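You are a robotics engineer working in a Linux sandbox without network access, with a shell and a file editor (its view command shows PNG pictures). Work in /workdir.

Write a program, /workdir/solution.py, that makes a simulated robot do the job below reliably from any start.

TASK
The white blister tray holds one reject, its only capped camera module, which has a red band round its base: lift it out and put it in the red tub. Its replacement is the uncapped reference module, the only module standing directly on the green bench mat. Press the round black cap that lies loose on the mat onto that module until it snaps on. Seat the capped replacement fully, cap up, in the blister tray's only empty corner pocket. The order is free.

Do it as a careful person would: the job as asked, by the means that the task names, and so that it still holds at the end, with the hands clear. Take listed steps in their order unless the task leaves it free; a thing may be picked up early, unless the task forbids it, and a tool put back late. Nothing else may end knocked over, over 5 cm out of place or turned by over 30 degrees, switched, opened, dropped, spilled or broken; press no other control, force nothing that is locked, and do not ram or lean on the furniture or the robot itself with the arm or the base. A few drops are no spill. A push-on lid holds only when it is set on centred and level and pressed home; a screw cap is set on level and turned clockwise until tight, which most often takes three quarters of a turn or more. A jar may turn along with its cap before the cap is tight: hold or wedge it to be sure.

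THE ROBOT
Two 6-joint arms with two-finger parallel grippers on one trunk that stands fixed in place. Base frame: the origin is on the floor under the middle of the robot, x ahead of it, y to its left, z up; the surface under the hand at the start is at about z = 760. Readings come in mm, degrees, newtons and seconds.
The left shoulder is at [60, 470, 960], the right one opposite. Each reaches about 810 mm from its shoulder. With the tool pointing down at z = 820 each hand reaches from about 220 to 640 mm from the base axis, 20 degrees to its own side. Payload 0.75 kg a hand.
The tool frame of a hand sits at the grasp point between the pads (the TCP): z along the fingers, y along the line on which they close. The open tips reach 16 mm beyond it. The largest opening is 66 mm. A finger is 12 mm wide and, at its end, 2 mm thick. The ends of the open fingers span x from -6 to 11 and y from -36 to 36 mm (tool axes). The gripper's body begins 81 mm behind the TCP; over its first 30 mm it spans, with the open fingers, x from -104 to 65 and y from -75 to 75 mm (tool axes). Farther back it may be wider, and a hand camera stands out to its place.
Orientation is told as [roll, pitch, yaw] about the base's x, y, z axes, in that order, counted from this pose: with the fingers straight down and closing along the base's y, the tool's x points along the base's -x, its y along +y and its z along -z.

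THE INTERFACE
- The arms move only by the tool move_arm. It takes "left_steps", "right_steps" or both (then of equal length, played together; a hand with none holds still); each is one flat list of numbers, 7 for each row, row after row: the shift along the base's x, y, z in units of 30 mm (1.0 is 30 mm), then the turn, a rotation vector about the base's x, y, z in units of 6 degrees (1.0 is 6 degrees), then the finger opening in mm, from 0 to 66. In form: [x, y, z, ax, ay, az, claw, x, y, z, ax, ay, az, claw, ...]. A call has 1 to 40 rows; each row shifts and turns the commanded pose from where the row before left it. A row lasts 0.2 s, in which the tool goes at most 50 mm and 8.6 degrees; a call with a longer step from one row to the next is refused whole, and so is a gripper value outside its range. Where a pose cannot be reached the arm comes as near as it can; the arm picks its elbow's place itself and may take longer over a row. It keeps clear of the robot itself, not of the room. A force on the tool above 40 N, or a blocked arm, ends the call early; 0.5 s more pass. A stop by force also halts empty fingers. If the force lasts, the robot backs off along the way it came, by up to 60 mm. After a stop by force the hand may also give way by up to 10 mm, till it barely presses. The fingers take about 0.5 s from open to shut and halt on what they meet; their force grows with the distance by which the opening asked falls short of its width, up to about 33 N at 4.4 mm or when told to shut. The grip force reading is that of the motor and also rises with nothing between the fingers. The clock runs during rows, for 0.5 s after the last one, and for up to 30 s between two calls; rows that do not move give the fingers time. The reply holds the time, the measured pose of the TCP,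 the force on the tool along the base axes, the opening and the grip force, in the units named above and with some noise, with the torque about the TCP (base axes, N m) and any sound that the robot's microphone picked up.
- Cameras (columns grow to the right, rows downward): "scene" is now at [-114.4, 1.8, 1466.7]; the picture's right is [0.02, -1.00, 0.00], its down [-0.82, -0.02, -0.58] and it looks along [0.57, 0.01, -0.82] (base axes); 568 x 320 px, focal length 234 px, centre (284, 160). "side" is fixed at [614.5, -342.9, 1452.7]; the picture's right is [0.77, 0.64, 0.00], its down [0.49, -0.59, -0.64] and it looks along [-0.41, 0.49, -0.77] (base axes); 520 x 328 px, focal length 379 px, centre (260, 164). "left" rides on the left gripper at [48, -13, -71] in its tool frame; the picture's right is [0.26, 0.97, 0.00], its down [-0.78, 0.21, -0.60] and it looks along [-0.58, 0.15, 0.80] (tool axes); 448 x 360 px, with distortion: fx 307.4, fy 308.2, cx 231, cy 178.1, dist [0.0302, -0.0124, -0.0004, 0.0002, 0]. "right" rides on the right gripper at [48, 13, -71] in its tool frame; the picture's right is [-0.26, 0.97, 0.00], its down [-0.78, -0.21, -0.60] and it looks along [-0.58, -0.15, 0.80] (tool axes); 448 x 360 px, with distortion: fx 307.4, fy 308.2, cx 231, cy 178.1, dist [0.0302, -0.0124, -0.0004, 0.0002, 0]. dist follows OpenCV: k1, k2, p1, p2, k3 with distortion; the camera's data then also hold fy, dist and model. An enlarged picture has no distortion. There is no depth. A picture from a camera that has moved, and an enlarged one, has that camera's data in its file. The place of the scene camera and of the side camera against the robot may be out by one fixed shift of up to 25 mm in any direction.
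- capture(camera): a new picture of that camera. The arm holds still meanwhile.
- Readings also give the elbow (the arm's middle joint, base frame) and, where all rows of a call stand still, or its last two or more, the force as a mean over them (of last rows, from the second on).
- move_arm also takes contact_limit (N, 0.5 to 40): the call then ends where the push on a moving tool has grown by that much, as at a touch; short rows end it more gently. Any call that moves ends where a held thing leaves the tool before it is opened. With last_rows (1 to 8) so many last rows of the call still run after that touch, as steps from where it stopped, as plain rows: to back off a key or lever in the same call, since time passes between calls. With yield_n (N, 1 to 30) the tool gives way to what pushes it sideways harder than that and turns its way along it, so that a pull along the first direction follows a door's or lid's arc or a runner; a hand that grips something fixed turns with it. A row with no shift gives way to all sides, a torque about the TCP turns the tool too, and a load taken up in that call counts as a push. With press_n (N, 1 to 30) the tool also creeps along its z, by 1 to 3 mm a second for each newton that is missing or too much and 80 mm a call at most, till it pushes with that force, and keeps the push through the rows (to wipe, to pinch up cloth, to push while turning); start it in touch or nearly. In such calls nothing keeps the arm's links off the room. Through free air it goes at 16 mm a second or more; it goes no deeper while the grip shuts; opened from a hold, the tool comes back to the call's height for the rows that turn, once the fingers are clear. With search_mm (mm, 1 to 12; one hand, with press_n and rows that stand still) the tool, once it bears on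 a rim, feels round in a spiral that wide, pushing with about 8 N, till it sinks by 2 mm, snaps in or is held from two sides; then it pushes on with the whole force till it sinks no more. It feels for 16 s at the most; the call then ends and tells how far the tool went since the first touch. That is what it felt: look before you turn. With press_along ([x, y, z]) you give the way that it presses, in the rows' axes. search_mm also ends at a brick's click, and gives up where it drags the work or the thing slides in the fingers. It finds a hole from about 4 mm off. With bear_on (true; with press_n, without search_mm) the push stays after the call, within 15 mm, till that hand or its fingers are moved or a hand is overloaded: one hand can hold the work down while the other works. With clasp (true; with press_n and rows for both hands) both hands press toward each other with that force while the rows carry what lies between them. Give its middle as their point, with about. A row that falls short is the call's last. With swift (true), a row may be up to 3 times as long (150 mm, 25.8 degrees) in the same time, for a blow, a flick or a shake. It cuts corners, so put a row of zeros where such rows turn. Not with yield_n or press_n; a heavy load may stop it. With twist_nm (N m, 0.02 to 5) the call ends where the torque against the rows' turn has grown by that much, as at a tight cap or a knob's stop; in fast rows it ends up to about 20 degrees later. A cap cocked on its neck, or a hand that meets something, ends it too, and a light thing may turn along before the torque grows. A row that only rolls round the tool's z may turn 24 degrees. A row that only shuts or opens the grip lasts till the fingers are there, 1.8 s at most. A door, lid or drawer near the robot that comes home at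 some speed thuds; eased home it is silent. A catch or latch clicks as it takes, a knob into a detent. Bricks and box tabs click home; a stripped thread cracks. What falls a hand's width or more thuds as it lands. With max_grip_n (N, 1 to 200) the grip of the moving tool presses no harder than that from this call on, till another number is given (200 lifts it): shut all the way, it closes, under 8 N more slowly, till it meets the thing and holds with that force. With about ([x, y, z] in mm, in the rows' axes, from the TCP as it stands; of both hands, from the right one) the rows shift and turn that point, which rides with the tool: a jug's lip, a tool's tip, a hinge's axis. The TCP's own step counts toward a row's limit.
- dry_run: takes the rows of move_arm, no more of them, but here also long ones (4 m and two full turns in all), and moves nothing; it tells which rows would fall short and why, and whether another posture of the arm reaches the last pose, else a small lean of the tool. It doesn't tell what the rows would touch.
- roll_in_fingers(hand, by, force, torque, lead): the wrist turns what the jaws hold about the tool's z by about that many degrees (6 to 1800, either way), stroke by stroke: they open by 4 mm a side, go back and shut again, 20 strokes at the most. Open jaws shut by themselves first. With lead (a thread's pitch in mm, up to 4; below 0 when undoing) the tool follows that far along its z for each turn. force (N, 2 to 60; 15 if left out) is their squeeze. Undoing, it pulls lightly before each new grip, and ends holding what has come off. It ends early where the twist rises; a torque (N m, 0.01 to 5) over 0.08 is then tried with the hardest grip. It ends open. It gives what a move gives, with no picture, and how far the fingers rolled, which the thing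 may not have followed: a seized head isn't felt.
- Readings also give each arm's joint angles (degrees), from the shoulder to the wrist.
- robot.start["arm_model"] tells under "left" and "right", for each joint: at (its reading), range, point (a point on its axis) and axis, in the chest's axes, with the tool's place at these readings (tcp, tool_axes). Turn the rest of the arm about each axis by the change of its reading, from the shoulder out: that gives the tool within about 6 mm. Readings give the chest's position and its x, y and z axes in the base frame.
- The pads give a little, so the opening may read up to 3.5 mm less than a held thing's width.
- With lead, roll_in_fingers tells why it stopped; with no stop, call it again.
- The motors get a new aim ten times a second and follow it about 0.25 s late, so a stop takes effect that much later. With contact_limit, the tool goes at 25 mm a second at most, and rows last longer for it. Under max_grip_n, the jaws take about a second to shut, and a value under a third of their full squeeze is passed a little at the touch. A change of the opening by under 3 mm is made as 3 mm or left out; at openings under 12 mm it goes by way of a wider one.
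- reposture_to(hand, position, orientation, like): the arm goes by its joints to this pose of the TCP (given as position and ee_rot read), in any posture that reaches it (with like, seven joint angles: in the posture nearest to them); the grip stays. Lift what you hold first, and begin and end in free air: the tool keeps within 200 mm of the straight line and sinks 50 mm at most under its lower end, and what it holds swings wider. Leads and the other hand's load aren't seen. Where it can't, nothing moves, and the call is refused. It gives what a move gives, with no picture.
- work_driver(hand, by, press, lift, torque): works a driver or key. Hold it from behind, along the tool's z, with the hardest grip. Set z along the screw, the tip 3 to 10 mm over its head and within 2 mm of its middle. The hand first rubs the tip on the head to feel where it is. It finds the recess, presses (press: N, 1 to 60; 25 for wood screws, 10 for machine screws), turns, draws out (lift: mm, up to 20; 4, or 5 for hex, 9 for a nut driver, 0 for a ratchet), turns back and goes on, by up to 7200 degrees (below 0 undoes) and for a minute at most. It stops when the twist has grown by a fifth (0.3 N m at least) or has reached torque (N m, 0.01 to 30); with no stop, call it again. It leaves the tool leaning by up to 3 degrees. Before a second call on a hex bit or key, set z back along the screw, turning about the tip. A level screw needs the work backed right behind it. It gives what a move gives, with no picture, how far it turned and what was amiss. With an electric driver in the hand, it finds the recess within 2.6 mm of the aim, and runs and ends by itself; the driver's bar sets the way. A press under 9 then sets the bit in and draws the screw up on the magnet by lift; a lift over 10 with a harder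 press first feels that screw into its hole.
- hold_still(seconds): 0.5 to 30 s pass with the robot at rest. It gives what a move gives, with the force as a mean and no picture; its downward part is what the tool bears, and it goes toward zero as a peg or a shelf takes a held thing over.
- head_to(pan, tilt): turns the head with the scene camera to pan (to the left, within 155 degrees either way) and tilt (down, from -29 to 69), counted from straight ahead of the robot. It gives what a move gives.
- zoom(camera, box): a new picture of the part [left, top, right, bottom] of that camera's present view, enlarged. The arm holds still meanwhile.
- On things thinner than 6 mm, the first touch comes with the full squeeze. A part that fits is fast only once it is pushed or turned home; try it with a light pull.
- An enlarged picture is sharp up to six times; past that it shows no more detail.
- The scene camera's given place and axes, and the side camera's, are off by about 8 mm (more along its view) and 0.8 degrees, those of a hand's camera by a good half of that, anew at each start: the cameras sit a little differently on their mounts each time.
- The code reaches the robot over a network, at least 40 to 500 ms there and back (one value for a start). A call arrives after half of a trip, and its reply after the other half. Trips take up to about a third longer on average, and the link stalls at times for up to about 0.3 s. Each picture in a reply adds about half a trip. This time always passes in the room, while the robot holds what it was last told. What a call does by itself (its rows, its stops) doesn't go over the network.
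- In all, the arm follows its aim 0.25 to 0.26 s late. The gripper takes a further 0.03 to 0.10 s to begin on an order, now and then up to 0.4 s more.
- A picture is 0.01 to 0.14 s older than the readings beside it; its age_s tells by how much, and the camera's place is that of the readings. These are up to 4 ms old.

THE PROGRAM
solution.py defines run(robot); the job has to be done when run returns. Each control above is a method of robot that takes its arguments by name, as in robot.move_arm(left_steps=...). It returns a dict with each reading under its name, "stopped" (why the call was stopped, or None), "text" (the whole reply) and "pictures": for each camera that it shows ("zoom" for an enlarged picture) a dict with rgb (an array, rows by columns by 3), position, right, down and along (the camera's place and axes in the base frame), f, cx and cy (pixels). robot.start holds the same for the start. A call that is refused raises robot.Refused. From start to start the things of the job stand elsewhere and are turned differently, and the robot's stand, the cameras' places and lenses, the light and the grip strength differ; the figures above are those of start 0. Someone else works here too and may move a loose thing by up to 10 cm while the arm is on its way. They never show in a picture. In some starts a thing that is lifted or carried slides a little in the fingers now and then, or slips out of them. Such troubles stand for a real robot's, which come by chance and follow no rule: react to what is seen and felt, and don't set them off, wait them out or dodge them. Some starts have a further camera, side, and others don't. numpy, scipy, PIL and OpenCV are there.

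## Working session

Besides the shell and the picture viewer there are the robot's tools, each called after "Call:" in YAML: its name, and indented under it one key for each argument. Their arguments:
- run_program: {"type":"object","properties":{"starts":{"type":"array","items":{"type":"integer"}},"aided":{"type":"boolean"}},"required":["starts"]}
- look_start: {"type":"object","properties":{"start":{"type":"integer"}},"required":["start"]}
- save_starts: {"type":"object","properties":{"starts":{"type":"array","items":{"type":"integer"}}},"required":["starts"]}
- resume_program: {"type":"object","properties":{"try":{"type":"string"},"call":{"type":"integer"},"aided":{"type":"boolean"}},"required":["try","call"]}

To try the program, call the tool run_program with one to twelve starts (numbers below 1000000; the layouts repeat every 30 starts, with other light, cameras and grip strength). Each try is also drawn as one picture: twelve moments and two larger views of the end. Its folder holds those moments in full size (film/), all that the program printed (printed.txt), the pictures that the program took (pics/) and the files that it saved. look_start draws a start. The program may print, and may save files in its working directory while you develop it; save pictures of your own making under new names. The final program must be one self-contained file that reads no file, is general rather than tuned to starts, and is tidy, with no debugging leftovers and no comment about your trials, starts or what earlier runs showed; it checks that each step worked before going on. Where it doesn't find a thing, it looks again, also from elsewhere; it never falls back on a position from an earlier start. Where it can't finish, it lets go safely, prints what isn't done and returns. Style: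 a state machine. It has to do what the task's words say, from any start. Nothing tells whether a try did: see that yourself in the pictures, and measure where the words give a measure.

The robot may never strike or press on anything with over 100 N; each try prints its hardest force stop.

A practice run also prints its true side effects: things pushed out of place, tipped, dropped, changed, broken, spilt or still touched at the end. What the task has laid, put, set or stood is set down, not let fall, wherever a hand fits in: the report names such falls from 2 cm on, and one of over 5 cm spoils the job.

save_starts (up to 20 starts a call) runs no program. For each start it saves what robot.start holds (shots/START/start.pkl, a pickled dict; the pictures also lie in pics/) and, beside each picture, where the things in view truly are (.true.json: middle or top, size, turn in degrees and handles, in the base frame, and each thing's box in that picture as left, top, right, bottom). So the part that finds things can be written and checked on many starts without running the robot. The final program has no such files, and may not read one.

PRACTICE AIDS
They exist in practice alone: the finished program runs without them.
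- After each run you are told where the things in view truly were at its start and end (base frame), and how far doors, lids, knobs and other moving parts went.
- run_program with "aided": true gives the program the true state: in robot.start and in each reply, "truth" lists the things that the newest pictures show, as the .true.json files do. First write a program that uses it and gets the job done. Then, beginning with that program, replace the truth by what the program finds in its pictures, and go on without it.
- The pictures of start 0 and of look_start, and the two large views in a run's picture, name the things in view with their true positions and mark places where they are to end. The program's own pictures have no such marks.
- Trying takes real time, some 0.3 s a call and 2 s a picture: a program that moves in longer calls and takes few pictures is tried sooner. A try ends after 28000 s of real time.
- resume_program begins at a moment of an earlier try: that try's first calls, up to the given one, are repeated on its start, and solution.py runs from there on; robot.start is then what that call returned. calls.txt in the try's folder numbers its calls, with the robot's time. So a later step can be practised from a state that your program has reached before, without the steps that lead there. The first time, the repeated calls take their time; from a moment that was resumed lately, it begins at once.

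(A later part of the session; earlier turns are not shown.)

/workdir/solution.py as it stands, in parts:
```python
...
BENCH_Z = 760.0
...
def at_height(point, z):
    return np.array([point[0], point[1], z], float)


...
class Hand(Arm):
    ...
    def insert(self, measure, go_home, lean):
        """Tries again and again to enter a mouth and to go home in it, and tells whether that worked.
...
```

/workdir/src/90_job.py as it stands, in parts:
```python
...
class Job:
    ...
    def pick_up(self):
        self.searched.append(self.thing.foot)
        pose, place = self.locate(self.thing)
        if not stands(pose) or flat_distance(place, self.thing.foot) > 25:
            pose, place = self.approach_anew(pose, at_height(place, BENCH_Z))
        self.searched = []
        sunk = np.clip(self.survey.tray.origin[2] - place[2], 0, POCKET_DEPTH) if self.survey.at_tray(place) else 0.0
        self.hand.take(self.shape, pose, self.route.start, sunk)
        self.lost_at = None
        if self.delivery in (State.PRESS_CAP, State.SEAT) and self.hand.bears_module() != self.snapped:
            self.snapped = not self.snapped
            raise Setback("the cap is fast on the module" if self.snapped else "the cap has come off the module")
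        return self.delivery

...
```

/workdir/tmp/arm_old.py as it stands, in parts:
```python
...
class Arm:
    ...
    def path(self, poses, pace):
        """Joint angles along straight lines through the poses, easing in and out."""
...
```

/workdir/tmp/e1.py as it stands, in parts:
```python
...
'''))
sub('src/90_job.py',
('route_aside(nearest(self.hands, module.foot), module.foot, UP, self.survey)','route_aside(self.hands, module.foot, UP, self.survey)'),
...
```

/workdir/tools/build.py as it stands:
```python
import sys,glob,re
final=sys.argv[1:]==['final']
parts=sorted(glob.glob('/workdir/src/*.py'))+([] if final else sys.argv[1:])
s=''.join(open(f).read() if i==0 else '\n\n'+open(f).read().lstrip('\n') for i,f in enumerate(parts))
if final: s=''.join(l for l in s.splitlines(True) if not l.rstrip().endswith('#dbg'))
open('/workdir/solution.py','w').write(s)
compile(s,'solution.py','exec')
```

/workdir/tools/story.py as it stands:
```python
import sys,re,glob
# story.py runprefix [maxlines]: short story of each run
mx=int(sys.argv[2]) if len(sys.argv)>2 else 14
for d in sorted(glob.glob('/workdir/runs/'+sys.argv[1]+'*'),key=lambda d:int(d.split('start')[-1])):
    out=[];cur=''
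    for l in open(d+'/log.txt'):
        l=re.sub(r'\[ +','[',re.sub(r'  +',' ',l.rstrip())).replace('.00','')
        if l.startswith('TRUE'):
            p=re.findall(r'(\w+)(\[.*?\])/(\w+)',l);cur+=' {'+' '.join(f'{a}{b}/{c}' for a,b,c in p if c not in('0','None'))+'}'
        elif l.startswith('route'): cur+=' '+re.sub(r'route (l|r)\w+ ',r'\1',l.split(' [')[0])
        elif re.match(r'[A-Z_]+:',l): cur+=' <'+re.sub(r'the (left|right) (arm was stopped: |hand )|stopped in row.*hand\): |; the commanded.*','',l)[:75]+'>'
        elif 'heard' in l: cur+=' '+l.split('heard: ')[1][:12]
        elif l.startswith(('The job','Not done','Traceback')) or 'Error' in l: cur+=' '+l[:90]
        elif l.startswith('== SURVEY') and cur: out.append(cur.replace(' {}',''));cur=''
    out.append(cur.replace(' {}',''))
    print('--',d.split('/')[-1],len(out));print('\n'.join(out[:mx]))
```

```bash
cd /workdir; cat > tmp/e2.py <<'E'
import sys
sys.path.insert(0,'tools'); from ed import sub
sub('src/90_job.py',
('''            self.snapped = not self.snapped
''','''            self.snapped, self.lost_at = not self.snapped, at_height(place, BENCH_Z)
'''))
E
python3 tmp/e2.py; python3 tools/build.py final; awk 'length>120' solution.py; python3 tools/build.py tmp/spy.py; cp -r src src_bak_035
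```

```text
(no output)
```

Call:
run_program:
  starts: [150,151,152,153,154,155,156,157,158,159]
  aided: true

```text
start 150: the program ran to its end; ended at 409 s after 265 calls; force stops 0; side effects: none; picture: runs/035_start150/film.png
truly, at the start (base frame, mm): red-banded reject module middle [432.0, -153.0, 771.0], turned -90.0 degrees; reject tub middle [326.0, 44.0, 777.0], turned -179.0 degrees; reference module middle [406.0, 35.0, 770.0], turned -52.0 degrees; fourth end pocket top [432.0, -86.0, 761.0], turned 90.0 degrees; round cap middle [432.0, -153.0, 778.0], turned -90.0 degrees; round cap middle [470.0, 130.0, 766.0], turned -90.0 degrees; camera module middle [432.0, -220.0, 771.0], turned 90.0 degrees; camera module middle [431.0, -255.0, 771.0], turned 89.0 degrees; camera module middle [466.0, -221.0, 771.0], turned 88.0 degrees; camera module middle [500.0, -120.0, 771.0], turned 90.0 degrees; camera module middle [500.0, -154.0, 771.0], turned 88.0 degrees; camera module middle [499.0, -86.0, 771.0], turned 91.0 degrees; camera module middle [499.0, -187.0, 771.0], turned 98.0 degrees; camera module middle [466.0, -254.0, 771.0], turned 85.0 degrees; camera module middle [500.0, -221.0, 771.0], turned 93.0 degrees; camera module middle [534.0, -119.0, 771.0], turned 90.0 degrees
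truly, at the end (base frame, mm): red-banded reject module middle [330.0, 42.0, 774.0], turned -72.0 degrees; reject tub middle [326.0, 44.0, 777.0], turned -179.0 degrees; reference module middle [434.0, -84.0, 771.0], turned -106.0 degrees; fourth end pocket top [433.0, -85.0, 761.0], turned 90.0 degrees; camera module middle [432.0, -254.0, 771.0], turned 89.0 degrees; camera module middle [432.0, -220.0, 771.0], turned 90.0 degrees; camera module middle [466.0, -254.0, 771.0], turned 85.0 degrees; camera module middle [466.0, -220.0, 771.0], turned 88.0 degrees; camera module middle [500.0, -254.0, 771.0], turned 97.0 degrees; camera module middle [500.0, -220.0, 771.0], turned 93.0 degrees; camera module middle [534.0, -254.0, 771.0], turned 86.0 degrees; camera module middle [500.0, -186.0, 771.0], turned 98.0 degrees; camera module middle [534.0, -220.0, 771.0], turned 89.0 degrees; camera module middle [500.0, -153.0, 771.0], turned 88.0 degrees; round cap middle [434.0, -84.0, 778.0], turned -146.0 degrees; camera module middle [567.0, -254.0, 771.0], turned 91.0 degrees

start 151: the program ran to its end; ended at 170 s after 153 calls; force stops 0; side effects: none; picture: runs/035_start151/film.png
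truly, at the start (base frame, mm): red-banded reject module middle [382.0, -103.0, 771.0], turned -90.0 degrees; reject tub middle [298.0, 120.0, 777.0], turned 64.0 degrees; reference module middle [443.0, 91.0, 770.0], turned -164.0 degrees; fourth end pocket top [382.0, -36.0, 761.0], turned 90.0 degrees; round cap middle [382.0, -103.0, 778.0], turned -90.0 degrees; camera module middle [382.0, -170.0, 771.0], turned 90.0 degrees; camera module middle [449.0, -36.0, 771.0], turned 91.0 degrees; camera module middle [450.0, -70.0, 771.0], turned 90.0 degrees; camera module middle [450.0, -104.0, 771.0], turned 88.0 degrees; camera module middle [416.0, -171.0, 771.0], turned 88.0 degrees; camera module middle [381.0, -205.0, 771.0], turned 89.0 degrees; round cap middle [420.0, 180.0, 766.0], turned -90.0 degrees; camera module middle [449.0, -137.0, 771.0], turned 98.0 degrees; camera module middle [416.0, -204.0, 771.0], turned 85.0 degrees; camera module middle [483.0, -36.0, 771.0], turned 89.0 degrees; camera module middle [484.0, -69.0, 771.0], turned 90.0 degrees
truly, at the end (base frame, mm): red-banded reject module middle [294.0, 124.0, 774.0], turned -63.0 degrees; reject tub middle [298.0, 120.0, 777.0], turned 64.0 degrees; reference module middle [385.0, -38.0, 771.0], turned -170.0 degrees; fourth end pocket top [384.0, -37.0, 761.0], turned 90.0 degrees; camera module middle [383.0, -206.0, 771.0], turned 89.0 degrees; camera module middle [418.0, -206.0, 771.0], turned 85.0 degrees; camera module middle [383.0, -172.0, 771.0], turned 90.0 degrees; round cap middle [294.0, 124.0, 781.0], turned -63.0 degrees; camera module middle [452.0, -206.0, 771.0], turned 97.0 degrees; camera module middle [418.0, -172.0, 771.0], turned 88.0 degrees; camera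 module middle [451.0, -172.0, 771.0], turned 93.0 degrees; camera module middle [485.0, -206.0, 771.0], turned 86.0 degrees; camera module middle [485.0, -172.0, 771.0], turned 90.0 degrees; camera module middle [451.0, -138.0, 771.0], turned 98.0 degrees; camera module middle [519.0, -206.0, 771.0], turned 91.0 degrees; camera module middle [485.0, -138.0, 771.0], turned 98.0 degrees

start 152: the program ran to its end; ended at 165 s after 148 calls; force stops 0; side effects: none; picture: runs/035_start152/film.png
truly, at the start (base frame, mm): red-banded reject module middle [482.0, -203.0, 771.0], turned -90.0 degrees; reject tub middle [369.0, -6.0, 777.0], turned 95.0 degrees; reference module middle [496.0, 7.0, 770.0], turned 146.0 degrees; fourth end pocket top [482.0, -136.0, 761.0], turned 90.0 degrees; round cap middle [482.0, -203.0, 778.0], turned -90.0 degrees; camera module middle [482.0, -270.0, 771.0], turned 90.0 degrees; camera module middle [481.0, -304.0, 771.0], turned 89.0 degrees; camera module middle [516.0, -271.0, 771.0], turned 88.0 degrees; round cap middle [520.0, 80.0, 766.0], turned -90.0 degrees; camera module middle [516.0, -304.0, 771.0], turned 85.0 degrees; camera module middle [549.0, -237.0, 771.0], turned 98.0 degrees; camera module middle [550.0, -204.0, 771.0], turned 88.0 degrees; camera module middle [550.0, -271.0, 771.0], turned 93.0 degrees; camera module middle [550.0, -170.0, 771.0], turned 90.0 degrees; camera module middle [550.0, -305.0, 771.0], turned 97.0 degrees; camera module middle [549.0, -136.0, 771.0], turned 91.0 degrees
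truly, at the end (base frame, mm): red-banded reject module middle [389.0, 74.0, 774.0], turned -44.0 degrees; reject tub middle [389.0, 72.0, 777.0], turned 89.0 degrees; reference module middle [484.0, -133.0, 771.0], turned 88.0 degrees; fourth end pocket top [483.0, -134.0, 761.0], turned 90.0 degrees; camera module middle [481.0, -303.0, 771.0], turned 89.0 degrees; camera module middle [482.0, -269.0, 771.0], turned 90.0 degrees; camera module middle [516.0, -303.0, 771.0], turned 85.0 degrees; camera module middle [516.0, -269.0, 771.0], turned 88.0 degrees; camera module middle [550.0, -303.0, 771.0], turned 96.0 degrees; camera module middle [550.0, -269.0, 771.0], turned 93.0 degrees; round cap middle [389.0, 74.0, 781.0], turned -44.0 degrees; camera module middle [549.0, -235.0, 771.0], turned 98.0 degrees; round cap middle [484.0, -133.0, 778.0], turned -151.0 degrees; camera module middle [583.0, -303.0, 771.0], turned 86.0 degrees; camera module middle [550.0, -202.0, 771.0], turned 88.0 degrees; camera module middle [584.0, -270.0, 771.0], turned 89.0 degrees

start 153: the program ran to its end; ended at 211 s after 155 calls; force stops 0; side effects: none; picture: runs/035_start153/film.png
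truly, at the start (base frame, mm): red-banded reject module middle [432.0, -153.0, 771.0], turned -90.0 degrees; reject tub middle [366.0, 79.0, 777.0], turned 25.0 degrees; reference module middle [515.0, 64.0, 770.0], turned 44.0 degrees; fourth end pocket top [432.0, -86.0, 761.0], turned 90.0 degrees; round cap middle [470.0, 130.0, 766.0], turned -90.0 degrees; round cap middle [432.0, -153.0, 778.0], turned -90.0 degrees; camera module middle [432.0, -220.0, 771.0], turned 90.0 degrees; camera module middle [431.0, -255.0, 771.0], turned 89.0 degrees; camera module middle [466.0, -221.0, 771.0], turned 88.0 degrees; camera module middle [466.0, -254.0, 771.0], turned 85.0 degrees; camera module middle [500.0, -154.0, 771.0], turned 88.0 degrees; camera module middle [499.0, -187.0, 771.0], turned 98.0 degrees; camera module middle [499.0, -86.0, 771.0], turned 91.0 degrees; camera module middle [500.0, -120.0, 771.0], turned 90.0 degrees; camera module middle [500.0, -221.0, 771.0], turned 93.0 degrees; camera module middle [500.0, -255.0, 771.0], turned 97.0 degrees
truly, at the end (base frame, mm): red-banded reject module middle [368.0, 79.0, 774.0], turned -99.0 degrees; reject tub middle [366.0, 79.0, 777.0], turned 25.0 degrees; reference module middle [430.0, -84.0, 771.0], turned 31.0 degrees; fourth end pocket top [432.0, -85.0, 761.0], turned 90.0 degrees; camera module middle [431.0, -254.0, 771.0], turned 89.0 degrees; camera module middle [431.0, -219.0, 771.0], turned 90.0 degrees; camera module middle [465.0, -254.0, 771.0], turned 85.0 degrees; camera module middle [465.0, -220.0, 771.0], turned 88.0 degrees; camera module middle [499.0, -254.0, 771.0], turned 97.0 degrees; camera module middle [499.0, -220.0, 771.0], turned 93.0 degrees; camera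 module middle [533.0, -254.0, 771.0], turned 86.0 degrees; camera module middle [499.0, -186.0, 771.0], turned 98.0 degrees; round cap middle [368.0, 79.0, 781.0], turned -99.0 degrees; camera module middle [533.0, -220.0, 771.0], turned 89.0 degrees; camera module middle [499.0, -153.0, 771.0], turned 88.0 degrees; camera module middle [566.0, -254.0, 771.0], turned 91.0 degrees

start 154: the program ran to its end; ended at 182 s after 154 calls; force stops 0; side effects: none; picture: runs/035_start154/film.png
truly, at the start (base frame, mm): red-banded reject module middle [382.0, -103.0, 771.0], turned -90.0 degrees; reject tub middle [354.0, 84.0, 777.0], turned 145.0 degrees; reference module middle [488.0, 40.0, 770.0], turned -142.0 degrees; fourth end pocket top [382.0, -36.0, 761.0], turned 90.0 degrees; round cap middle [382.0, -103.0, 778.0], turned -90.0 degrees; camera module middle [382.0, -170.0, 771.0], turned 90.0 degrees; camera module middle [450.0, -70.0, 771.0], turned 90.0 degrees; camera module middle [449.0, -36.0, 771.0], turned 91.0 degrees; camera module middle [416.0, -171.0, 771.0], turned 88.0 degrees; camera module middle [450.0, -104.0, 771.0], turned 88.0 degrees; camera module middle [381.0, -205.0, 771.0], turned 89.0 degrees; camera module middle [449.0, -137.0, 771.0], turned 98.0 degrees; camera module middle [416.0, -204.0, 771.0], turned 85.0 degrees; camera module middle [450.0, -171.0, 771.0], turned 93.0 degrees; camera module middle [484.0, -69.0, 771.0], turned 90.0 degrees; camera module middle [483.0, -36.0, 771.0], turned 89.0 degrees
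truly, at the end (base frame, mm): red-banded reject module middle [299.0, 128.0, 774.0], turned -71.0 degrees; reject tub middle [303.0, 129.0, 777.0], turned 146.0 degrees; reference module middle [385.0, -40.0, 771.0], turned -152.0 degrees; fourth end pocket top [384.0, -38.0, 761.0], turned 90.0 degrees; camera module middle [384.0, -207.0, 771.0], turned 89.0 degrees; round cap middle [299.0, 128.0, 781.0], turned -71.0 degrees; camera module middle [418.0, -207.0, 771.0], turned 86.0 degrees; camera module middle [384.0, -173.0, 771.0], turned 90.0 degrees; camera module middle [452.0, -207.0, 771.0], turned 97.0 degrees; camera module middle [418.0, -173.0, 771.0], turned 88.0 degrees; camera module middle [452.0, -173.0, 771.0], turned 93.0 degrees; camera module middle [486.0, -207.0, 771.0], turned 86.0 degrees; camera module middle [486.0, -173.0, 771.0], turned 90.0 degrees; camera module middle [451.0, -139.0, 771.0], turned 98.0 degrees; camera module middle [519.0, -207.0, 771.0], turned 91.0 degrees; camera module middle [485.0, -139.0, 771.0], turned 98.0 degrees

start 155: the program ran to its end; ended at 240 s after 185 calls; force stops 0; side effects: none; picture: runs/035_start155/film.png
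truly, at the start (base frame, mm): red-banded reject module middle [432.0, -153.0, 771.0], turned -90.0 degrees; reject tub middle [335.0, 30.0, 777.0], turned -59.0 degrees; reference module middle [463.0, -7.0, 770.0], turned -32.0 degrees; fourth end pocket top [432.0, -86.0, 761.0], turned 90.0 degrees; round cap middle [432.0, -153.0, 778.0], turned -90.0 degrees; camera module middle [432.0, -220.0, 771.0], turned 90.0 degrees; camera module middle [431.0, -255.0, 771.0], turned 89.0 degrees; round cap middle [470.0, 130.0, 766.0], turned -90.0 degrees; camera module middle [466.0, -221.0, 771.0], turned 88.0 degrees; camera module middle [466.0, -254.0, 771.0], turned 85.0 degrees; camera module middle [500.0, -154.0, 771.0], turned 88.0 degrees; camera module middle [500.0, -120.0, 771.0], turned 90.0 degrees; camera module middle [499.0, -187.0, 771.0], turned 98.0 degrees; camera module middle [499.0, -86.0, 771.0], turned 91.0 degrees; camera module middle [500.0, -221.0, 771.0], turned 93.0 degrees; camera module middle [500.0, -255.0, 771.0], turned 97.0 degrees
truly, at the end (base frame, mm): red-banded reject module middle [338.0, 27.0, 774.0], turned -58.0 degrees; reject tub middle [335.0, 30.0, 777.0], turned -59.0 degrees; reference module middle [436.0, -81.0, 771.0], turned -25.0 degrees; fourth end pocket top [435.0, -82.0, 761.0], turned 89.0 degrees; camera module middle [432.0, -251.0, 771.0], turned 88.0 degrees; camera module middle [432.0, -217.0, 771.0], turned 89.0 degrees; camera module middle [466.0, -251.0, 771.0], turned 85.0 degrees; camera module middle [467.0, -217.0, 771.0], turned 87.0 degrees; camera module middle [500.0, -252.0, 771.0], turned 96.0 degrees; camera module middle [501.0, -218.0, 771.0], turned 92.0 degrees; camera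 module middle [534.0, -252.0, 771.0], turned 85.0 degrees; camera module middle [501.0, -184.0, 771.0], turned 98.0 degrees; camera module middle [534.0, -218.0, 771.0], turned 89.0 degrees; camera module middle [501.0, -151.0, 771.0], turned 87.0 degrees; camera module middle [567.0, -252.0, 771.0], turned 90.0 degrees; round cap middle [436.0, -81.0, 778.0], turned -87.0 degrees

start 156: the program ran to its end; ended at 287 s after 226 calls; force stops 0; side effects: none; picture: runs/035_start156/film.png
truly, at the start (base frame, mm): red-banded reject module middle [432.0, -153.0, 771.0], turned -90.0 degrees; reject tub middle [362.0, 100.0, 777.0], turned -96.0 degrees; reference module middle [481.0, 178.0, 770.0], turned 30.0 degrees; fourth end pocket top [432.0, -86.0, 761.0], turned 90.0 degrees; round cap middle [432.0, -153.0, 778.0], turned -90.0 degrees; camera module middle [432.0, -220.0, 771.0], turned 90.0 degrees; camera module middle [431.0, -255.0, 771.0], turned 89.0 degrees; camera module middle [466.0, -221.0, 771.0], turned 88.0 degrees; camera module middle [500.0, -120.0, 771.0], turned 90.0 degrees; camera module middle [500.0, -154.0, 771.0], turned 88.0 degrees; camera module middle [499.0, -86.0, 771.0], turned 91.0 degrees; camera module middle [499.0, -187.0, 771.0], turned 98.0 degrees; camera module middle [466.0, -254.0, 771.0], turned 85.0 degrees; camera module middle [500.0, -221.0, 771.0], turned 93.0 degrees; camera module middle [534.0, -119.0, 771.0], turned 90.0 degrees; camera module middle [533.0, -154.0, 771.0], turned 95.0 degrees
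truly, at the end (base frame, mm): red-banded reject module middle [347.0, 180.0, 774.0], turned -61.0 degrees; reject tub middle [352.0, 176.0, 777.0], turned -98.0 degrees; reference module middle [434.0, -83.0, 771.0], turned -5.0 degrees; fourth end pocket top [433.0, -85.0, 761.0], turned 90.0 degrees; round cap middle [347.0, 180.0, 781.0], turned -61.0 degrees; camera module middle [431.0, -253.0, 771.0], turned 89.0 degrees; camera module middle [432.0, -219.0, 771.0], turned 90.0 degrees; camera module middle [466.0, -253.0, 771.0], turned 85.0 degrees; camera module middle [466.0, -220.0, 771.0], turned 88.0 degrees; camera module middle [500.0, -254.0, 771.0], turned 97.0 degrees; camera module middle [500.0, -220.0, 771.0], turned 93.0 degrees; camera module middle [533.0, -253.0, 771.0], turned 86.0 degrees; camera module middle [500.0, -186.0, 771.0], turned 98.0 degrees; camera module middle [534.0, -220.0, 771.0], turned 89.0 degrees; camera module middle [500.0, -153.0, 771.0], turned 88.0 degrees; round cap middle [434.0, -83.0, 778.0], turned -119.0 degrees

start 157: the program ran to its end; ended at 322 s after 261 calls; force stops 0; side effects: none; picture: runs/035_start157/film.png
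truly, at the start (base frame, mm): red-banded reject module middle [432.0, -153.0, 771.0], turned -90.0 degrees; reject tub middle [345.0, 36.0, 777.0], turned 151.0 degrees; reference module middle [463.0, -21.0, 770.0], turned -51.0 degrees; fourth end pocket top [432.0, -86.0, 761.0], turned 90.0 degrees; round cap middle [470.0, 130.0, 766.0], turned -90.0 degrees; round cap middle [432.0, -153.0, 778.0], turned -90.0 degrees; camera module middle [432.0, -220.0, 771.0], turned 90.0 degrees; camera module middle [431.0, -255.0, 771.0], turned 89.0 degrees; camera module middle [466.0, -221.0, 771.0], turned 88.0 degrees; camera module middle [499.0, -86.0, 771.0], turned 91.0 degrees; camera module middle [500.0, -120.0, 771.0], turned 90.0 degrees; camera module middle [500.0, -154.0, 771.0], turned 88.0 degrees; camera module middle [466.0, -254.0, 771.0], turned 85.0 degrees; camera module middle [499.0, -187.0, 771.0], turned 98.0 degrees; camera module middle [500.0, -221.0, 771.0], turned 93.0 degrees; camera module middle [533.0, -86.0, 771.0], turned 89.0 degrees
truly, at the end (base frame, mm): red-banded reject module middle [348.0, 34.0, 774.0], turned -27.0 degrees; reject tub middle [345.0, 36.0, 777.0], turned 151.0 degrees; reference module middle [435.0, -83.0, 771.0], turned -64.0 degrees; fourth end pocket top [434.0, -84.0, 761.0], turned 90.0 degrees; camera module middle [432.0, -252.0, 771.0], turned 88.0 degrees; camera module middle [432.0, -218.0, 771.0], turned 89.0 degrees; camera module middle [466.0, -253.0, 771.0], turned 85.0 degrees; camera module middle [467.0, -219.0, 771.0], turned 87.0 degrees; camera module middle [500.0, -253.0, 771.0], turned 96.0 degrees; camera module middle [500.0, -219.0, 771.0], turned 93.0 degrees; camera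 module middle [534.0, -253.0, 771.0], turned 85.0 degrees; camera module middle [500.0, -185.0, 771.0], turned 98.0 degrees; camera module middle [534.0, -220.0, 771.0], turned 89.0 degrees; camera module middle [501.0, -152.0, 771.0], turned 88.0 degrees; camera module middle [567.0, -253.0, 771.0], turned 90.0 degrees; round cap middle [435.0, -83.0, 778.0], turned -107.0 degrees

start 158: the program ran to its end; ended at 459 s after 357 calls; force stops 0; side effects: none; picture: runs/035_start158/film.png
truly, at the start (base frame, mm): red-banded reject module middle [432.0, -53.0, 771.0], turned -90.0 degrees; reject tub middle [372.0, 141.0, 777.0], turned 43.0 degrees; reference module middle [520.0, 179.0, 770.0], turned -123.0 degrees; fourth end pocket top [432.0, 14.0, 761.0], turned 90.0 degrees; round cap middle [470.0, 230.0, 766.0], turned -90.0 degrees; round cap middle [432.0, -53.0, 778.0], turned -90.0 degrees; camera module middle [499.0, 14.0, 771.0], turned 91.0 degrees; camera module middle [432.0, -120.0, 771.0], turned 90.0 degrees; camera module middle [431.0, -154.0, 771.0], turned 89.0 degrees; camera module middle [533.0, 14.0, 771.0], turned 89.0 degrees; camera module middle [500.0, -20.0, 771.0], turned 90.0 degrees; camera module middle [466.0, -121.0, 771.0], turned 88.0 degrees; camera module middle [466.0, -154.0, 771.0], turned 85.0 degrees; camera module middle [567.0, 14.0, 771.0], turned 85.0 degrees; camera module middle [500.0, -54.0, 771.0], turned 88.0 degrees; camera module middle [534.0, -19.0, 771.0], turned 90.0 degrees
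truly, at the end (base frame, mm): red-banded reject module middle [372.0, 136.0, 774.0], turned -89.0 degrees; reject tub middle [372.0, 141.0, 777.0], turned 43.0 degrees; reference module middle [431.0, 13.0, 771.0], turned -127.0 degrees; fourth end pocket top [430.0, 13.0, 761.0], turned 90.0 degrees; round cap middle [372.0, 136.0, 781.0], turned -89.0 degrees; camera module middle [431.0, -155.0, 771.0], turned 89.0 degrees; camera module middle [466.0, -155.0, 771.0], turned 86.0 degrees; camera module middle [431.0, -121.0, 771.0], turned 90.0 degrees; camera module middle [466.0, -121.0, 771.0], turned 88.0 degrees; camera module middle [500.0, -155.0, 771.0], turned 97.0 degrees; camera module middle [500.0, -121.0, 771.0], turned 93.0 degrees; camera module middle [533.0, -155.0, 771.0], turned 86.0 degrees; camera module middle [499.0, -87.0, 771.0], turned 99.0 degrees; camera module middle [533.0, -121.0, 771.0], turned 90.0 degrees

start 159: the program ran to its end; ended at 186 s after 156 calls; force stops 0; side effects: none; picture: runs/035_start159/film.png
truly, at the start (base frame, mm): red-banded reject module middle [382.0, -203.0, 771.0], turned -90.0 degrees; reject tub middle [316.0, 27.0, 777.0], turned -125.0 degrees; reference module middle [319.0, -100.0, 770.0], turned -128.0 degrees; fourth end pocket top [382.0, -136.0, 761.0], turned 90.0 degrees; round cap middle [382.0, -203.0, 778.0], turned -90.0 degrees; camera module middle [382.0, -270.0, 771.0], turned 90.0 degrees; camera module middle [381.0, -305.0, 771.0], turned 89.0 degrees; camera module middle [416.0, -271.0, 771.0], turned 88.0 degrees; camera module middle [416.0, -304.0, 771.0], turned 85.0 degrees; camera module middle [450.0, -271.0, 771.0], turned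 93.0 degrees; camera module middle [449.0, -237.0, 771.0], turned 98.0 degrees; camera module middle [450.0, -305.0, 771.0], turned 97.0 degrees; camera module middle [450.0, -204.0, 771.0], turned 88.0 degrees; round cap middle [420.0, 80.0, 766.0], turned -90.0 degrees; camera module middle [450.0, -170.0, 771.0], turned 90.0 degrees; camera module middle [484.0, -271.0, 771.0], turned 90.0 degrees
truly, at the end (base frame, mm): red-banded reject module middle [315.0, 27.0, 774.0], turned -69.0 degrees; reject tub middle [316.0, 27.0, 777.0], turned -125.0 degrees; reference module middle [386.0, -131.0, 771.0], turned -131.0 degrees; fourth end pocket top [385.0, -132.0, 761.0], turned 89.0 degrees; camera module middle [382.0, -301.0, 771.0], turned 88.0 degrees; camera module middle [383.0, -267.0, 771.0], turned 89.0 degrees; camera module middle [417.0, -301.0, 771.0], turned 85.0 degrees; camera module middle [417.0, -268.0, 771.0], turned 87.0 degrees; camera module middle [451.0, -302.0, 771.0], turned 96.0 degrees; camera module middle [451.0, -268.0, 771.0], turned 92.0 degrees; camera module middle [484.0, -302.0, 771.0], turned 85.0 degrees; camera module middle [451.0, -234.0, 771.0], turned 98.0 degrees; camera module middle [485.0, -269.0, 771.0], turned 89.0 degrees; camera module middle [452.0, -201.0, 771.0], turned 88.0 degrees; round cap middle [386.0, -131.0, 778.0], turned -115.0 degrees; camera module middle [484.0, -235.0, 771.0], turned 97.0 degrees
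```

```bash
cd /workdir; python3 tools/story.py 035 14 | cut -c1-170; for s in 150 158 157; do echo; grep -cE "^  seat " runs/035_start$s/log.txt; grep -cE "^  press " runs/035_start$s/log.txt; done
```

```text
-- 035_start150 8
 l1.5 PRESS_CAP snap
 l2.8 SET_ASIDE l19.6 SET_ASIDE <PICK_UP: does not see the capped module>
 r1.5 SEAT l2.0 SET_ASIDE
 l0.2 SET_ASIDE <SET_ASIDE: the held thing left the tool>
 l0.4 SET_ASIDE
 r0.3 SEAT
 r1.5 DISCARD
 The job is done.
-- 035_start151 4
 l0.1 PRESS_CAP snap
 l0.2 SEAT
 r2.2 DISCARD
 The job is done.
-- 035_start152 4
 l0.8 PRESS_CAP snap
 r3.9 SEAT
 r3.2 DISCARD
 The job is done.
-- 035_start153 4
 l0.1 PRESS_CAP snap
 l2.3 SEAT
 r3.5 DISCARD
 The job is done.
-- 035_start154 4
 l0.2 PRESS_CAP snap
 l0.0 SEAT
 l3.9 DISCARD
 The job is done.
-- 035_start155 4
 l0.7 PRESS_CAP snap
 r0.0 SEAT
 r1.5 DISCARD
 The job is done.
-- 035_start156 6
 l1.9 PRESS_CAP snap
 l0.0 SET_ASIDE
 r0.0 SEAT
 r0.0 SET_ASIDE
 l1.3 DISCARD
 The job is done.
-- 035_start157 7
 l1.8 SET_ASIDE
 l0.0 PRESS_CAP snap
 l1.2 SET_ASIDE
 r0.4 SEAT
 r1.1 DISCARD <DISCARD: the held thing left the tool>
 r3.9 DISCARD
 The job is done.
-- 035_start158 7
 l0.1 PRESS_CAP snap
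 l0.0 SEAT <SEAT: the tray is no longer where it was>
 l0.1 SEAT <SEAT: the tray is no longer where it was>
 l0.0 SEAT pop snap
 l2.8 DISCARD <PICK_UP: the held thing left the tool>
 l2.8 DISCARD
 The job is done.
-- 035_start159 4
 l0.8 PRESS_CAP snap
 r0.0 SEAT
 r0.7 DISCARD
 The job is done.

8
8

40
8

14
8
```

```bash
cd /workdir; awk '/== SEAT/{p=1} /== DISCARD/{p=0} p' runs/035_start158/log.txt | grep -vE "take|identify|darkened|  tub " | cut -c1-165 | head -150
```

```text
== SEAT t=101
  tray [576.06 -68.87 777.13] [-0.02  0.01  1.00] [643, 708, 712] 0.64
  seat [-57.74 -34.77  35.62] [-0.00  0.01 -0.00] 0.65 T[-30  20  57] None 0
  seat [-20.88 -14.09  39.33] [-0.01 -0.01 -0.00] 0.61 T[ 14   6  59] None 0
  seat [-10.86  -4.41  28.22] [ 0.00  0.00  0.00] 0.64 T[ 24   5  49] None 1
    adv left [ 1.99  0.08 -8.22] [-0.62  0.58  0.12] 600
  seat [-12.15  -6.59  20.66] [ 0.01 -0.01  0.00] 0.57 T[ 25   4  40] None 1
    adv left [ 7.41  4.00 -9.66] [ 0.99  0.31 -0.64] 606
  seat [-1.34  0.17  9.83] [ 0.00 -0.01  0.00] 0.61 T[ 34   1  30] None 1
    adv left [-0.92 -1.21 -4.83] [ 2.58  1.88  4.03] 606
  seat [ 0.60  0.46  9.03] [-0.01 -0.00 -0.00] 0.62 T[ 35   0  29] None 0
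  seat [ 0.65 -0.11 30.57] [ 0.01 -0.00  0.00] 0.66 T[36 -1 51] None 1
  seat [-20.24  -7.13  40.84] [ 0.01 -0.01  0.00] 0.64 T[ 18  10  61] None 1
  seat [-14.86  -8.42  33.34] [-0.01 -0.00 -0.00] 0.61 T[ 23   5  52] None 1
    adv left [  6.13   3.92 -13.34] [ 0.19  0.50  0.84] 602
  seat [-7.52 -3.88 19.64] [-0.01 -0.00 -0.00] 0.57 T[ 30   3  40] None 1
    adv left [ 2.70  1.42 -8.64] [-0.02 -1.13 -0.06] 605
  seat [-3.09 -1.23 10.96] [-0.01  0.00 -0.00] 0.61 T[ 32   1  31] None 1
    adv left [ 0.88  0.13 -5.96] [ 0.30  0.30  0.26] 606
  seat [-1.30 -0.50  5.23] [-0.01  0.01 -0.00] 0.62 T[ 33   1  25] None 1
    adv left [ 1.84  0.72 -8.61] [-0.27  0.43 -0.69] 608
  seat [ 0.61 -0.10 18.10] [ 0.00  0.02 -0.00] 0.63 T[36 -1 38] None 1
  seat [-20.74  -9.15  41.79] [ 0.00 -0.01  0.00] 0.62 T[ 17   9  61] None 1
  seat [-11.36  -7.12  33.07] [-0.01 -0.01 -0.00] 0.55 T[ 25   3  53] None 0
    adv left [  2.59   2.73 -13.07] [-0.38  0.53 -0.23] 601
  seat [-7.56 -1.93 19.51] [-0.01 -0.00 -0.00] 0.62 T[ 29   4  40] None 0
    adv left [ 2.68 -0.53 -8.51] [-0.09  1.04 -0.09] 603
  seat [-4.60 -1.46 10.48] [-0.01 -0.00 -0.00] 0.62 T[ 31   2  31] None 0
    adv left [ 2.40  0.30 -5.48] [-0.00 -0.16 -0.22] 606
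  seat [-2.60 -1.61  5.10] [-0.01 -0.00 -0.00] 0.59 T[ 32   1  25] None 0
    adv left [ 4.78  2.25 -8.48] [-0.45 -1.16 -0.32] 610
  seat [ 0.99 -0.53 16.82] [ 0.03  0.01 -0.00] 0.65 T[36 -2 38] None 3
  seat [-17.93  -7.79  40.57] [ 0.01  0.00  0.00] 0.64 T[ 17   8  61] None 1
  seat [-15.11  -8.62  34.35] [-0.01 -0.01 -0.00] 0.58 T[ 22   5  55] None 0
    adv left [  6.38   4.12 -14.35] [-0.44  0.64 -0.85] 601
  seat [-6.54 -1.59 18.91] [-0.01  0.00 -0.00] 0.62 T[ 29   4  39] None 0
    adv left [ 1.65 -0.84 -7.91] [-0.53  1.05 -0.09] 602
  seat [-8.11 -4.14 11.55] [-0.01 -0.01 -0.00] 0.55 T[ 30   3  31] None 0
    adv left [ 6.01  2.85 -6.55] [ 1.80 -1.79  0.75] 608
SEAT: the tray is no longer where it was
== RECOVER t=174
    adv left [  7.89   3.00 -18.68] [-0.53 -0.28 -0.52] 603
    snk left [ 0.00  0.00 -3.50] [-0.60  0.30 -1.60] 603
  lower 5.1 [-6.30  5.30  3.50]
    snk left [ 0.00  0.00 -3.50] [-0.64  0.02  0.60] 602
  lower 2.9 [-13.70  10.00   5.00]
    snk left [ 0.00  0.00 -3.50] [ 2.22 -0.45  3.30] 601
  lower 0.2 [-6.00  4.70  6.30]
== SURVEY t=195
survey [551.63 -58.95 771.00] [ 372.46  150.51  759.99] capped module[ 538  113]
route left 0.1 SEAT [(597, 0, 16), (581, 0, 16)] 0
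TRUE rou[ 542  103  777]/0 ref[ 542  103  770]/0 red[432 -53 771]/0 rej[ 372  141  777]/0
== PICK_UP t=199
  cand capped module [ 540.06  105.47  771.82] [ 536.21  107.02  767.30] [-0.01  0.01  1.00] 0.98
    adv left [ 5.23  1.81 -8.66] [ 0.17  0.36  0.26] 595
    adv left [  4.27   1.96 -10.78] [ 0.29  0.16  0.28] 599
    adv left [  4.31   2.23 -10.66] [-0.05  0.26 -0.24] 604
  band 0.88 grip [ 4.46 -0.25 17.00] 0 24.8
== SEAT t=229
  tray [577.43 -70.95 776.11] [-0.02  0.01  1.00] [749, 822, 845] 0.68
  seat [-60.53 -33.03  40.58] [ 0.01 -0.00  0.00] 0.69 T[-29  22  60] None 0
  seat [-15.21 -10.71  39.30] [-0.01 -0.00 -0.00] 0.68 T[ 17   4  59] None 0
  seat [-13.23  -6.08  29.19] [ 0.00  0.00  0.00] 0.68 T[ 22   5  49] None 0
    adv left [ 4.40  1.70 -9.19] [-1.27  0.35 -0.31] 602
  seat [-11.64  -5.21  20.25] [ 0.01 -0.00  0.00] 0.61 T[ 25   5  40] None 1
    adv left [ 6.84  2.66 -9.25] [ 1.64 -0.02  0.45] 607
  seat [-2.94 -2.92 11.71] [-0.00 -0.01 -0.00] 0.56 T[ 33   0  31] None 0
    adv left [ 0.78  1.83 -6.71] [-1.81  0.17  0.11] 610
  seat [-4.67 -2.17  4.79] [ 0.00 -0.01  0.00] 0.58 T[ 33   2  24] None 1
  seat [-4.99 -2.45 25.92] [ 0.01 -0.00  0.00] 0.59 T[ 34   1  46] None 1
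  seat [-18.22  -9.10  41.86] [ 0.00 -0.01  0.00] 0.63 T[ 20   7  61] None 1
  seat [-12.60  -5.30  32.40] [-0.00 -0.00 -0.00] 0.61 T[ 26   5  52] None 1
    adv left [  3.79   0.84 -12.40] [-0.44 -0.07  0.40] 604
SEAT: the tray is no longer where it was
== RECOVER t=260
    adv left [  8.29   2.90 -17.24] [ 0.60  0.83 -0.36] 571
    snk left [ 0.00  0.00 -3.50] [ 1.08 -0.03  1.20] 572
  lower 2.3 [-5.30  3.60  5.10]
    snk left [ 0.00  0.00 -3.50] [-0.61  0.21 -0.10] 573
  lower 3.6 [-12.50   8.60   3.00]
    snk left [ 0.00  0.00 -3.50] [ 0.22  0.02  0.80] 572
  lower 2.7 [-10.60   5.50   4.90]
    snk left [ 0.00  0.00 -3.50] [ 0.58  0.01  3.30] 572
  lower 0.2 [-15.30   8.90   6.20]
== SURVEY t=282
survey [551.63 -58.95 771.00] [ 372.49  150.44  759.99] capped module[ 542  174]
route left 0.0 SEAT [(565, 0, 20), (581, 0, 20)] 0
TRUE rou[ 546  164  777]/0 ref[ 546  164  770]/0 red[432 -53 771]/0 rej[ 372  141  777]/0
== PICK_UP t=286
  cand capped module [ 546.28  165.74  770.39] [ 540.04  167.99  767.10] [-0.01  0.01  1.00] 0.99
    adv left [ 4.45  1.00 -8.63] [ 0.33 -0.66  0.43] 562
    adv left [  4.21   2.99 -10.72] [ 0.13 -0.12 -0.28] 566
    adv left [ 4.21  1.98 -9.94] [-0.25  0.17  0.04] 571
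  band 0.91 grip [ 5.35 -0.38 17.99] 1 24.8
== SEAT t=314
  tray [543.04 -68.09 776.26] [-0.01  0.01  1.00] [672, 746, 763] 0.76
  seat [-33.11  -9.72  40.57] [-0.01  0.01 -0.00] 0.76 T[-28  18  61] None 1
  seat [-19.69  -7.18  37.94] [-0.00 -0.00 -0.00] 0.77 T[-17   9  58] None 0
  seat [-13.68  -6.65  28.77] [ 0.00  0.00  0.00] 0.75 T[-12   5  49] None 0
    adv left [ 4.59  2.83 -8.77] [-1.56 -0.00 -0.03] 579
  seat [-10.56  -3.97  20.02] [ 0.01 -0.00  0.00] 0.71 T[-9  5 40] None 1
    adv left [ 5.56  1.91 -9.02] [-0.28  0.64 -0.38] 583
  seat [-4.84 -1.93 10.48] [ 0.01 -0.00  0.00] 0.7 T[-3  2 31] None 1
    adv left [ 2.57  0.99 -5.48] [ 0.11 -0.07 -0.02] 585
  seat [-2.46 -1.18  5.04] [ 0.01 -0.00  0.00] 0.68 T[-1  1 25] None 1
    adv left [ 4.08  2.00 -8.42] [-0.06 -1.03  0.22] 589
  seat [ 1.85 -0.30 -2.95] [ 0.02  0.00  0.00] 0.65 T[ 2 -2 17] None 2
    snk left [ 0.05  0.03 -3.50] [-1.22 -0.36 -1.60] 589
  lower 5.1 [-1.80  1.30  4.70]
    snk left [ 0.05  0.03 -3.50] [-0.75 -0.10  1.70] 588
  lower 1.8 [-11.00  13.40   5.90]
    snk left [ 0.05  0.03 -3.50] [-0.43 -0.49  0.40] 587
  lower 3.1 [-1.30  1.50  8.90]
    snk left [ 0.05  0.03 -3.50] [ 0.37  0.02  3.00] 587
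  lower 0.5 [-6.30  6.90 10.30]
  seat [-0.23 -1.31 -9.68] [-0.00 -0.00 -0.00] 0.59 T[ 0 -1 10] None 0
  push 3 [ 430.60   14.10  790.70] [ 2.80 -4.60 15.80] None
   !! 290 heard: pop
   !! 291 heard: snap
== SURVEY t=354
survey [550.24 -59.28 771.00] [ 372.53  150.43  759.99] None[ 424   23]
  seated? (0, 5) 0.78 [-0.33 -0.95 23.05]
route left 2.8 DISCARD [(635, 0, 20), (447, 0, 20)] 0
TRUE rou[ 431   13  778]/0 ref[ 431   13  771]/0 red[432 -54 771]/0 rej[ 372  141  777]/0
== PICK_UP t=358
  tray [544.34 -71.60 775.38] [-0.01  0.01  1.00] [1635, 1659, 2124] 0.86
  cand capped module [426.94 -51.09 775.72] [425.21 -48.59 767.97] [-0.00  0.00  1.00] 0.95
    adv left [ 4.42  1.23 -8.80] [ 0.63  0.25 -0.00] 630
    adv left [  3.97   2.05 -10.29] [-0.18 -0.31  0.49] 635
    adv left [  4.67   2.23 -10.77] [ 0.46 -0.34 -0.43] 639
   !! stopped 315 stopped in row 7 (left hand): the held thing left the tool; the commanded pose is now the measured one
PICK_UP: the left arm was stopped: stopped in row 7 (left hand): the held thing left the tool; the commanded pose is now the measured one
== RECOVER t=390
== LET_GO t=391
== SURVEY t=395
survey [550.17 -59.24 771.00] [ 372.35  150.35  759.99] None[ 424   23]
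route left 2.8 DISCARD [(635, 0, 20), (447, 0, 20)] 0
TRUE rou[ 431   13  778]/0 ref[ 431   13  771]/0 red[432 -54 771]/0 rej[ 372  141  777]/0
== PICK_UP t=399
  tray [544.06 -71.77 775.30] [-0.01  0.01  1.00] [1638, 1641, 2106] 0.87
  cand capped module [426.66 -51.26 775.68] [425.12 -48.27 768.04] [-0.00  0.00  1.00] 0.94
    adv left [ 4.61  1.59 -9.77] [-0.66 -1.17 -0.73] 630
    adv left [ 5.20  3.39 -9.60] [ 1.53  0.81  0.30] 634
    adv left [  2.90   1.39 -10.59] [-0.64  0.07 -0.41] 639
```

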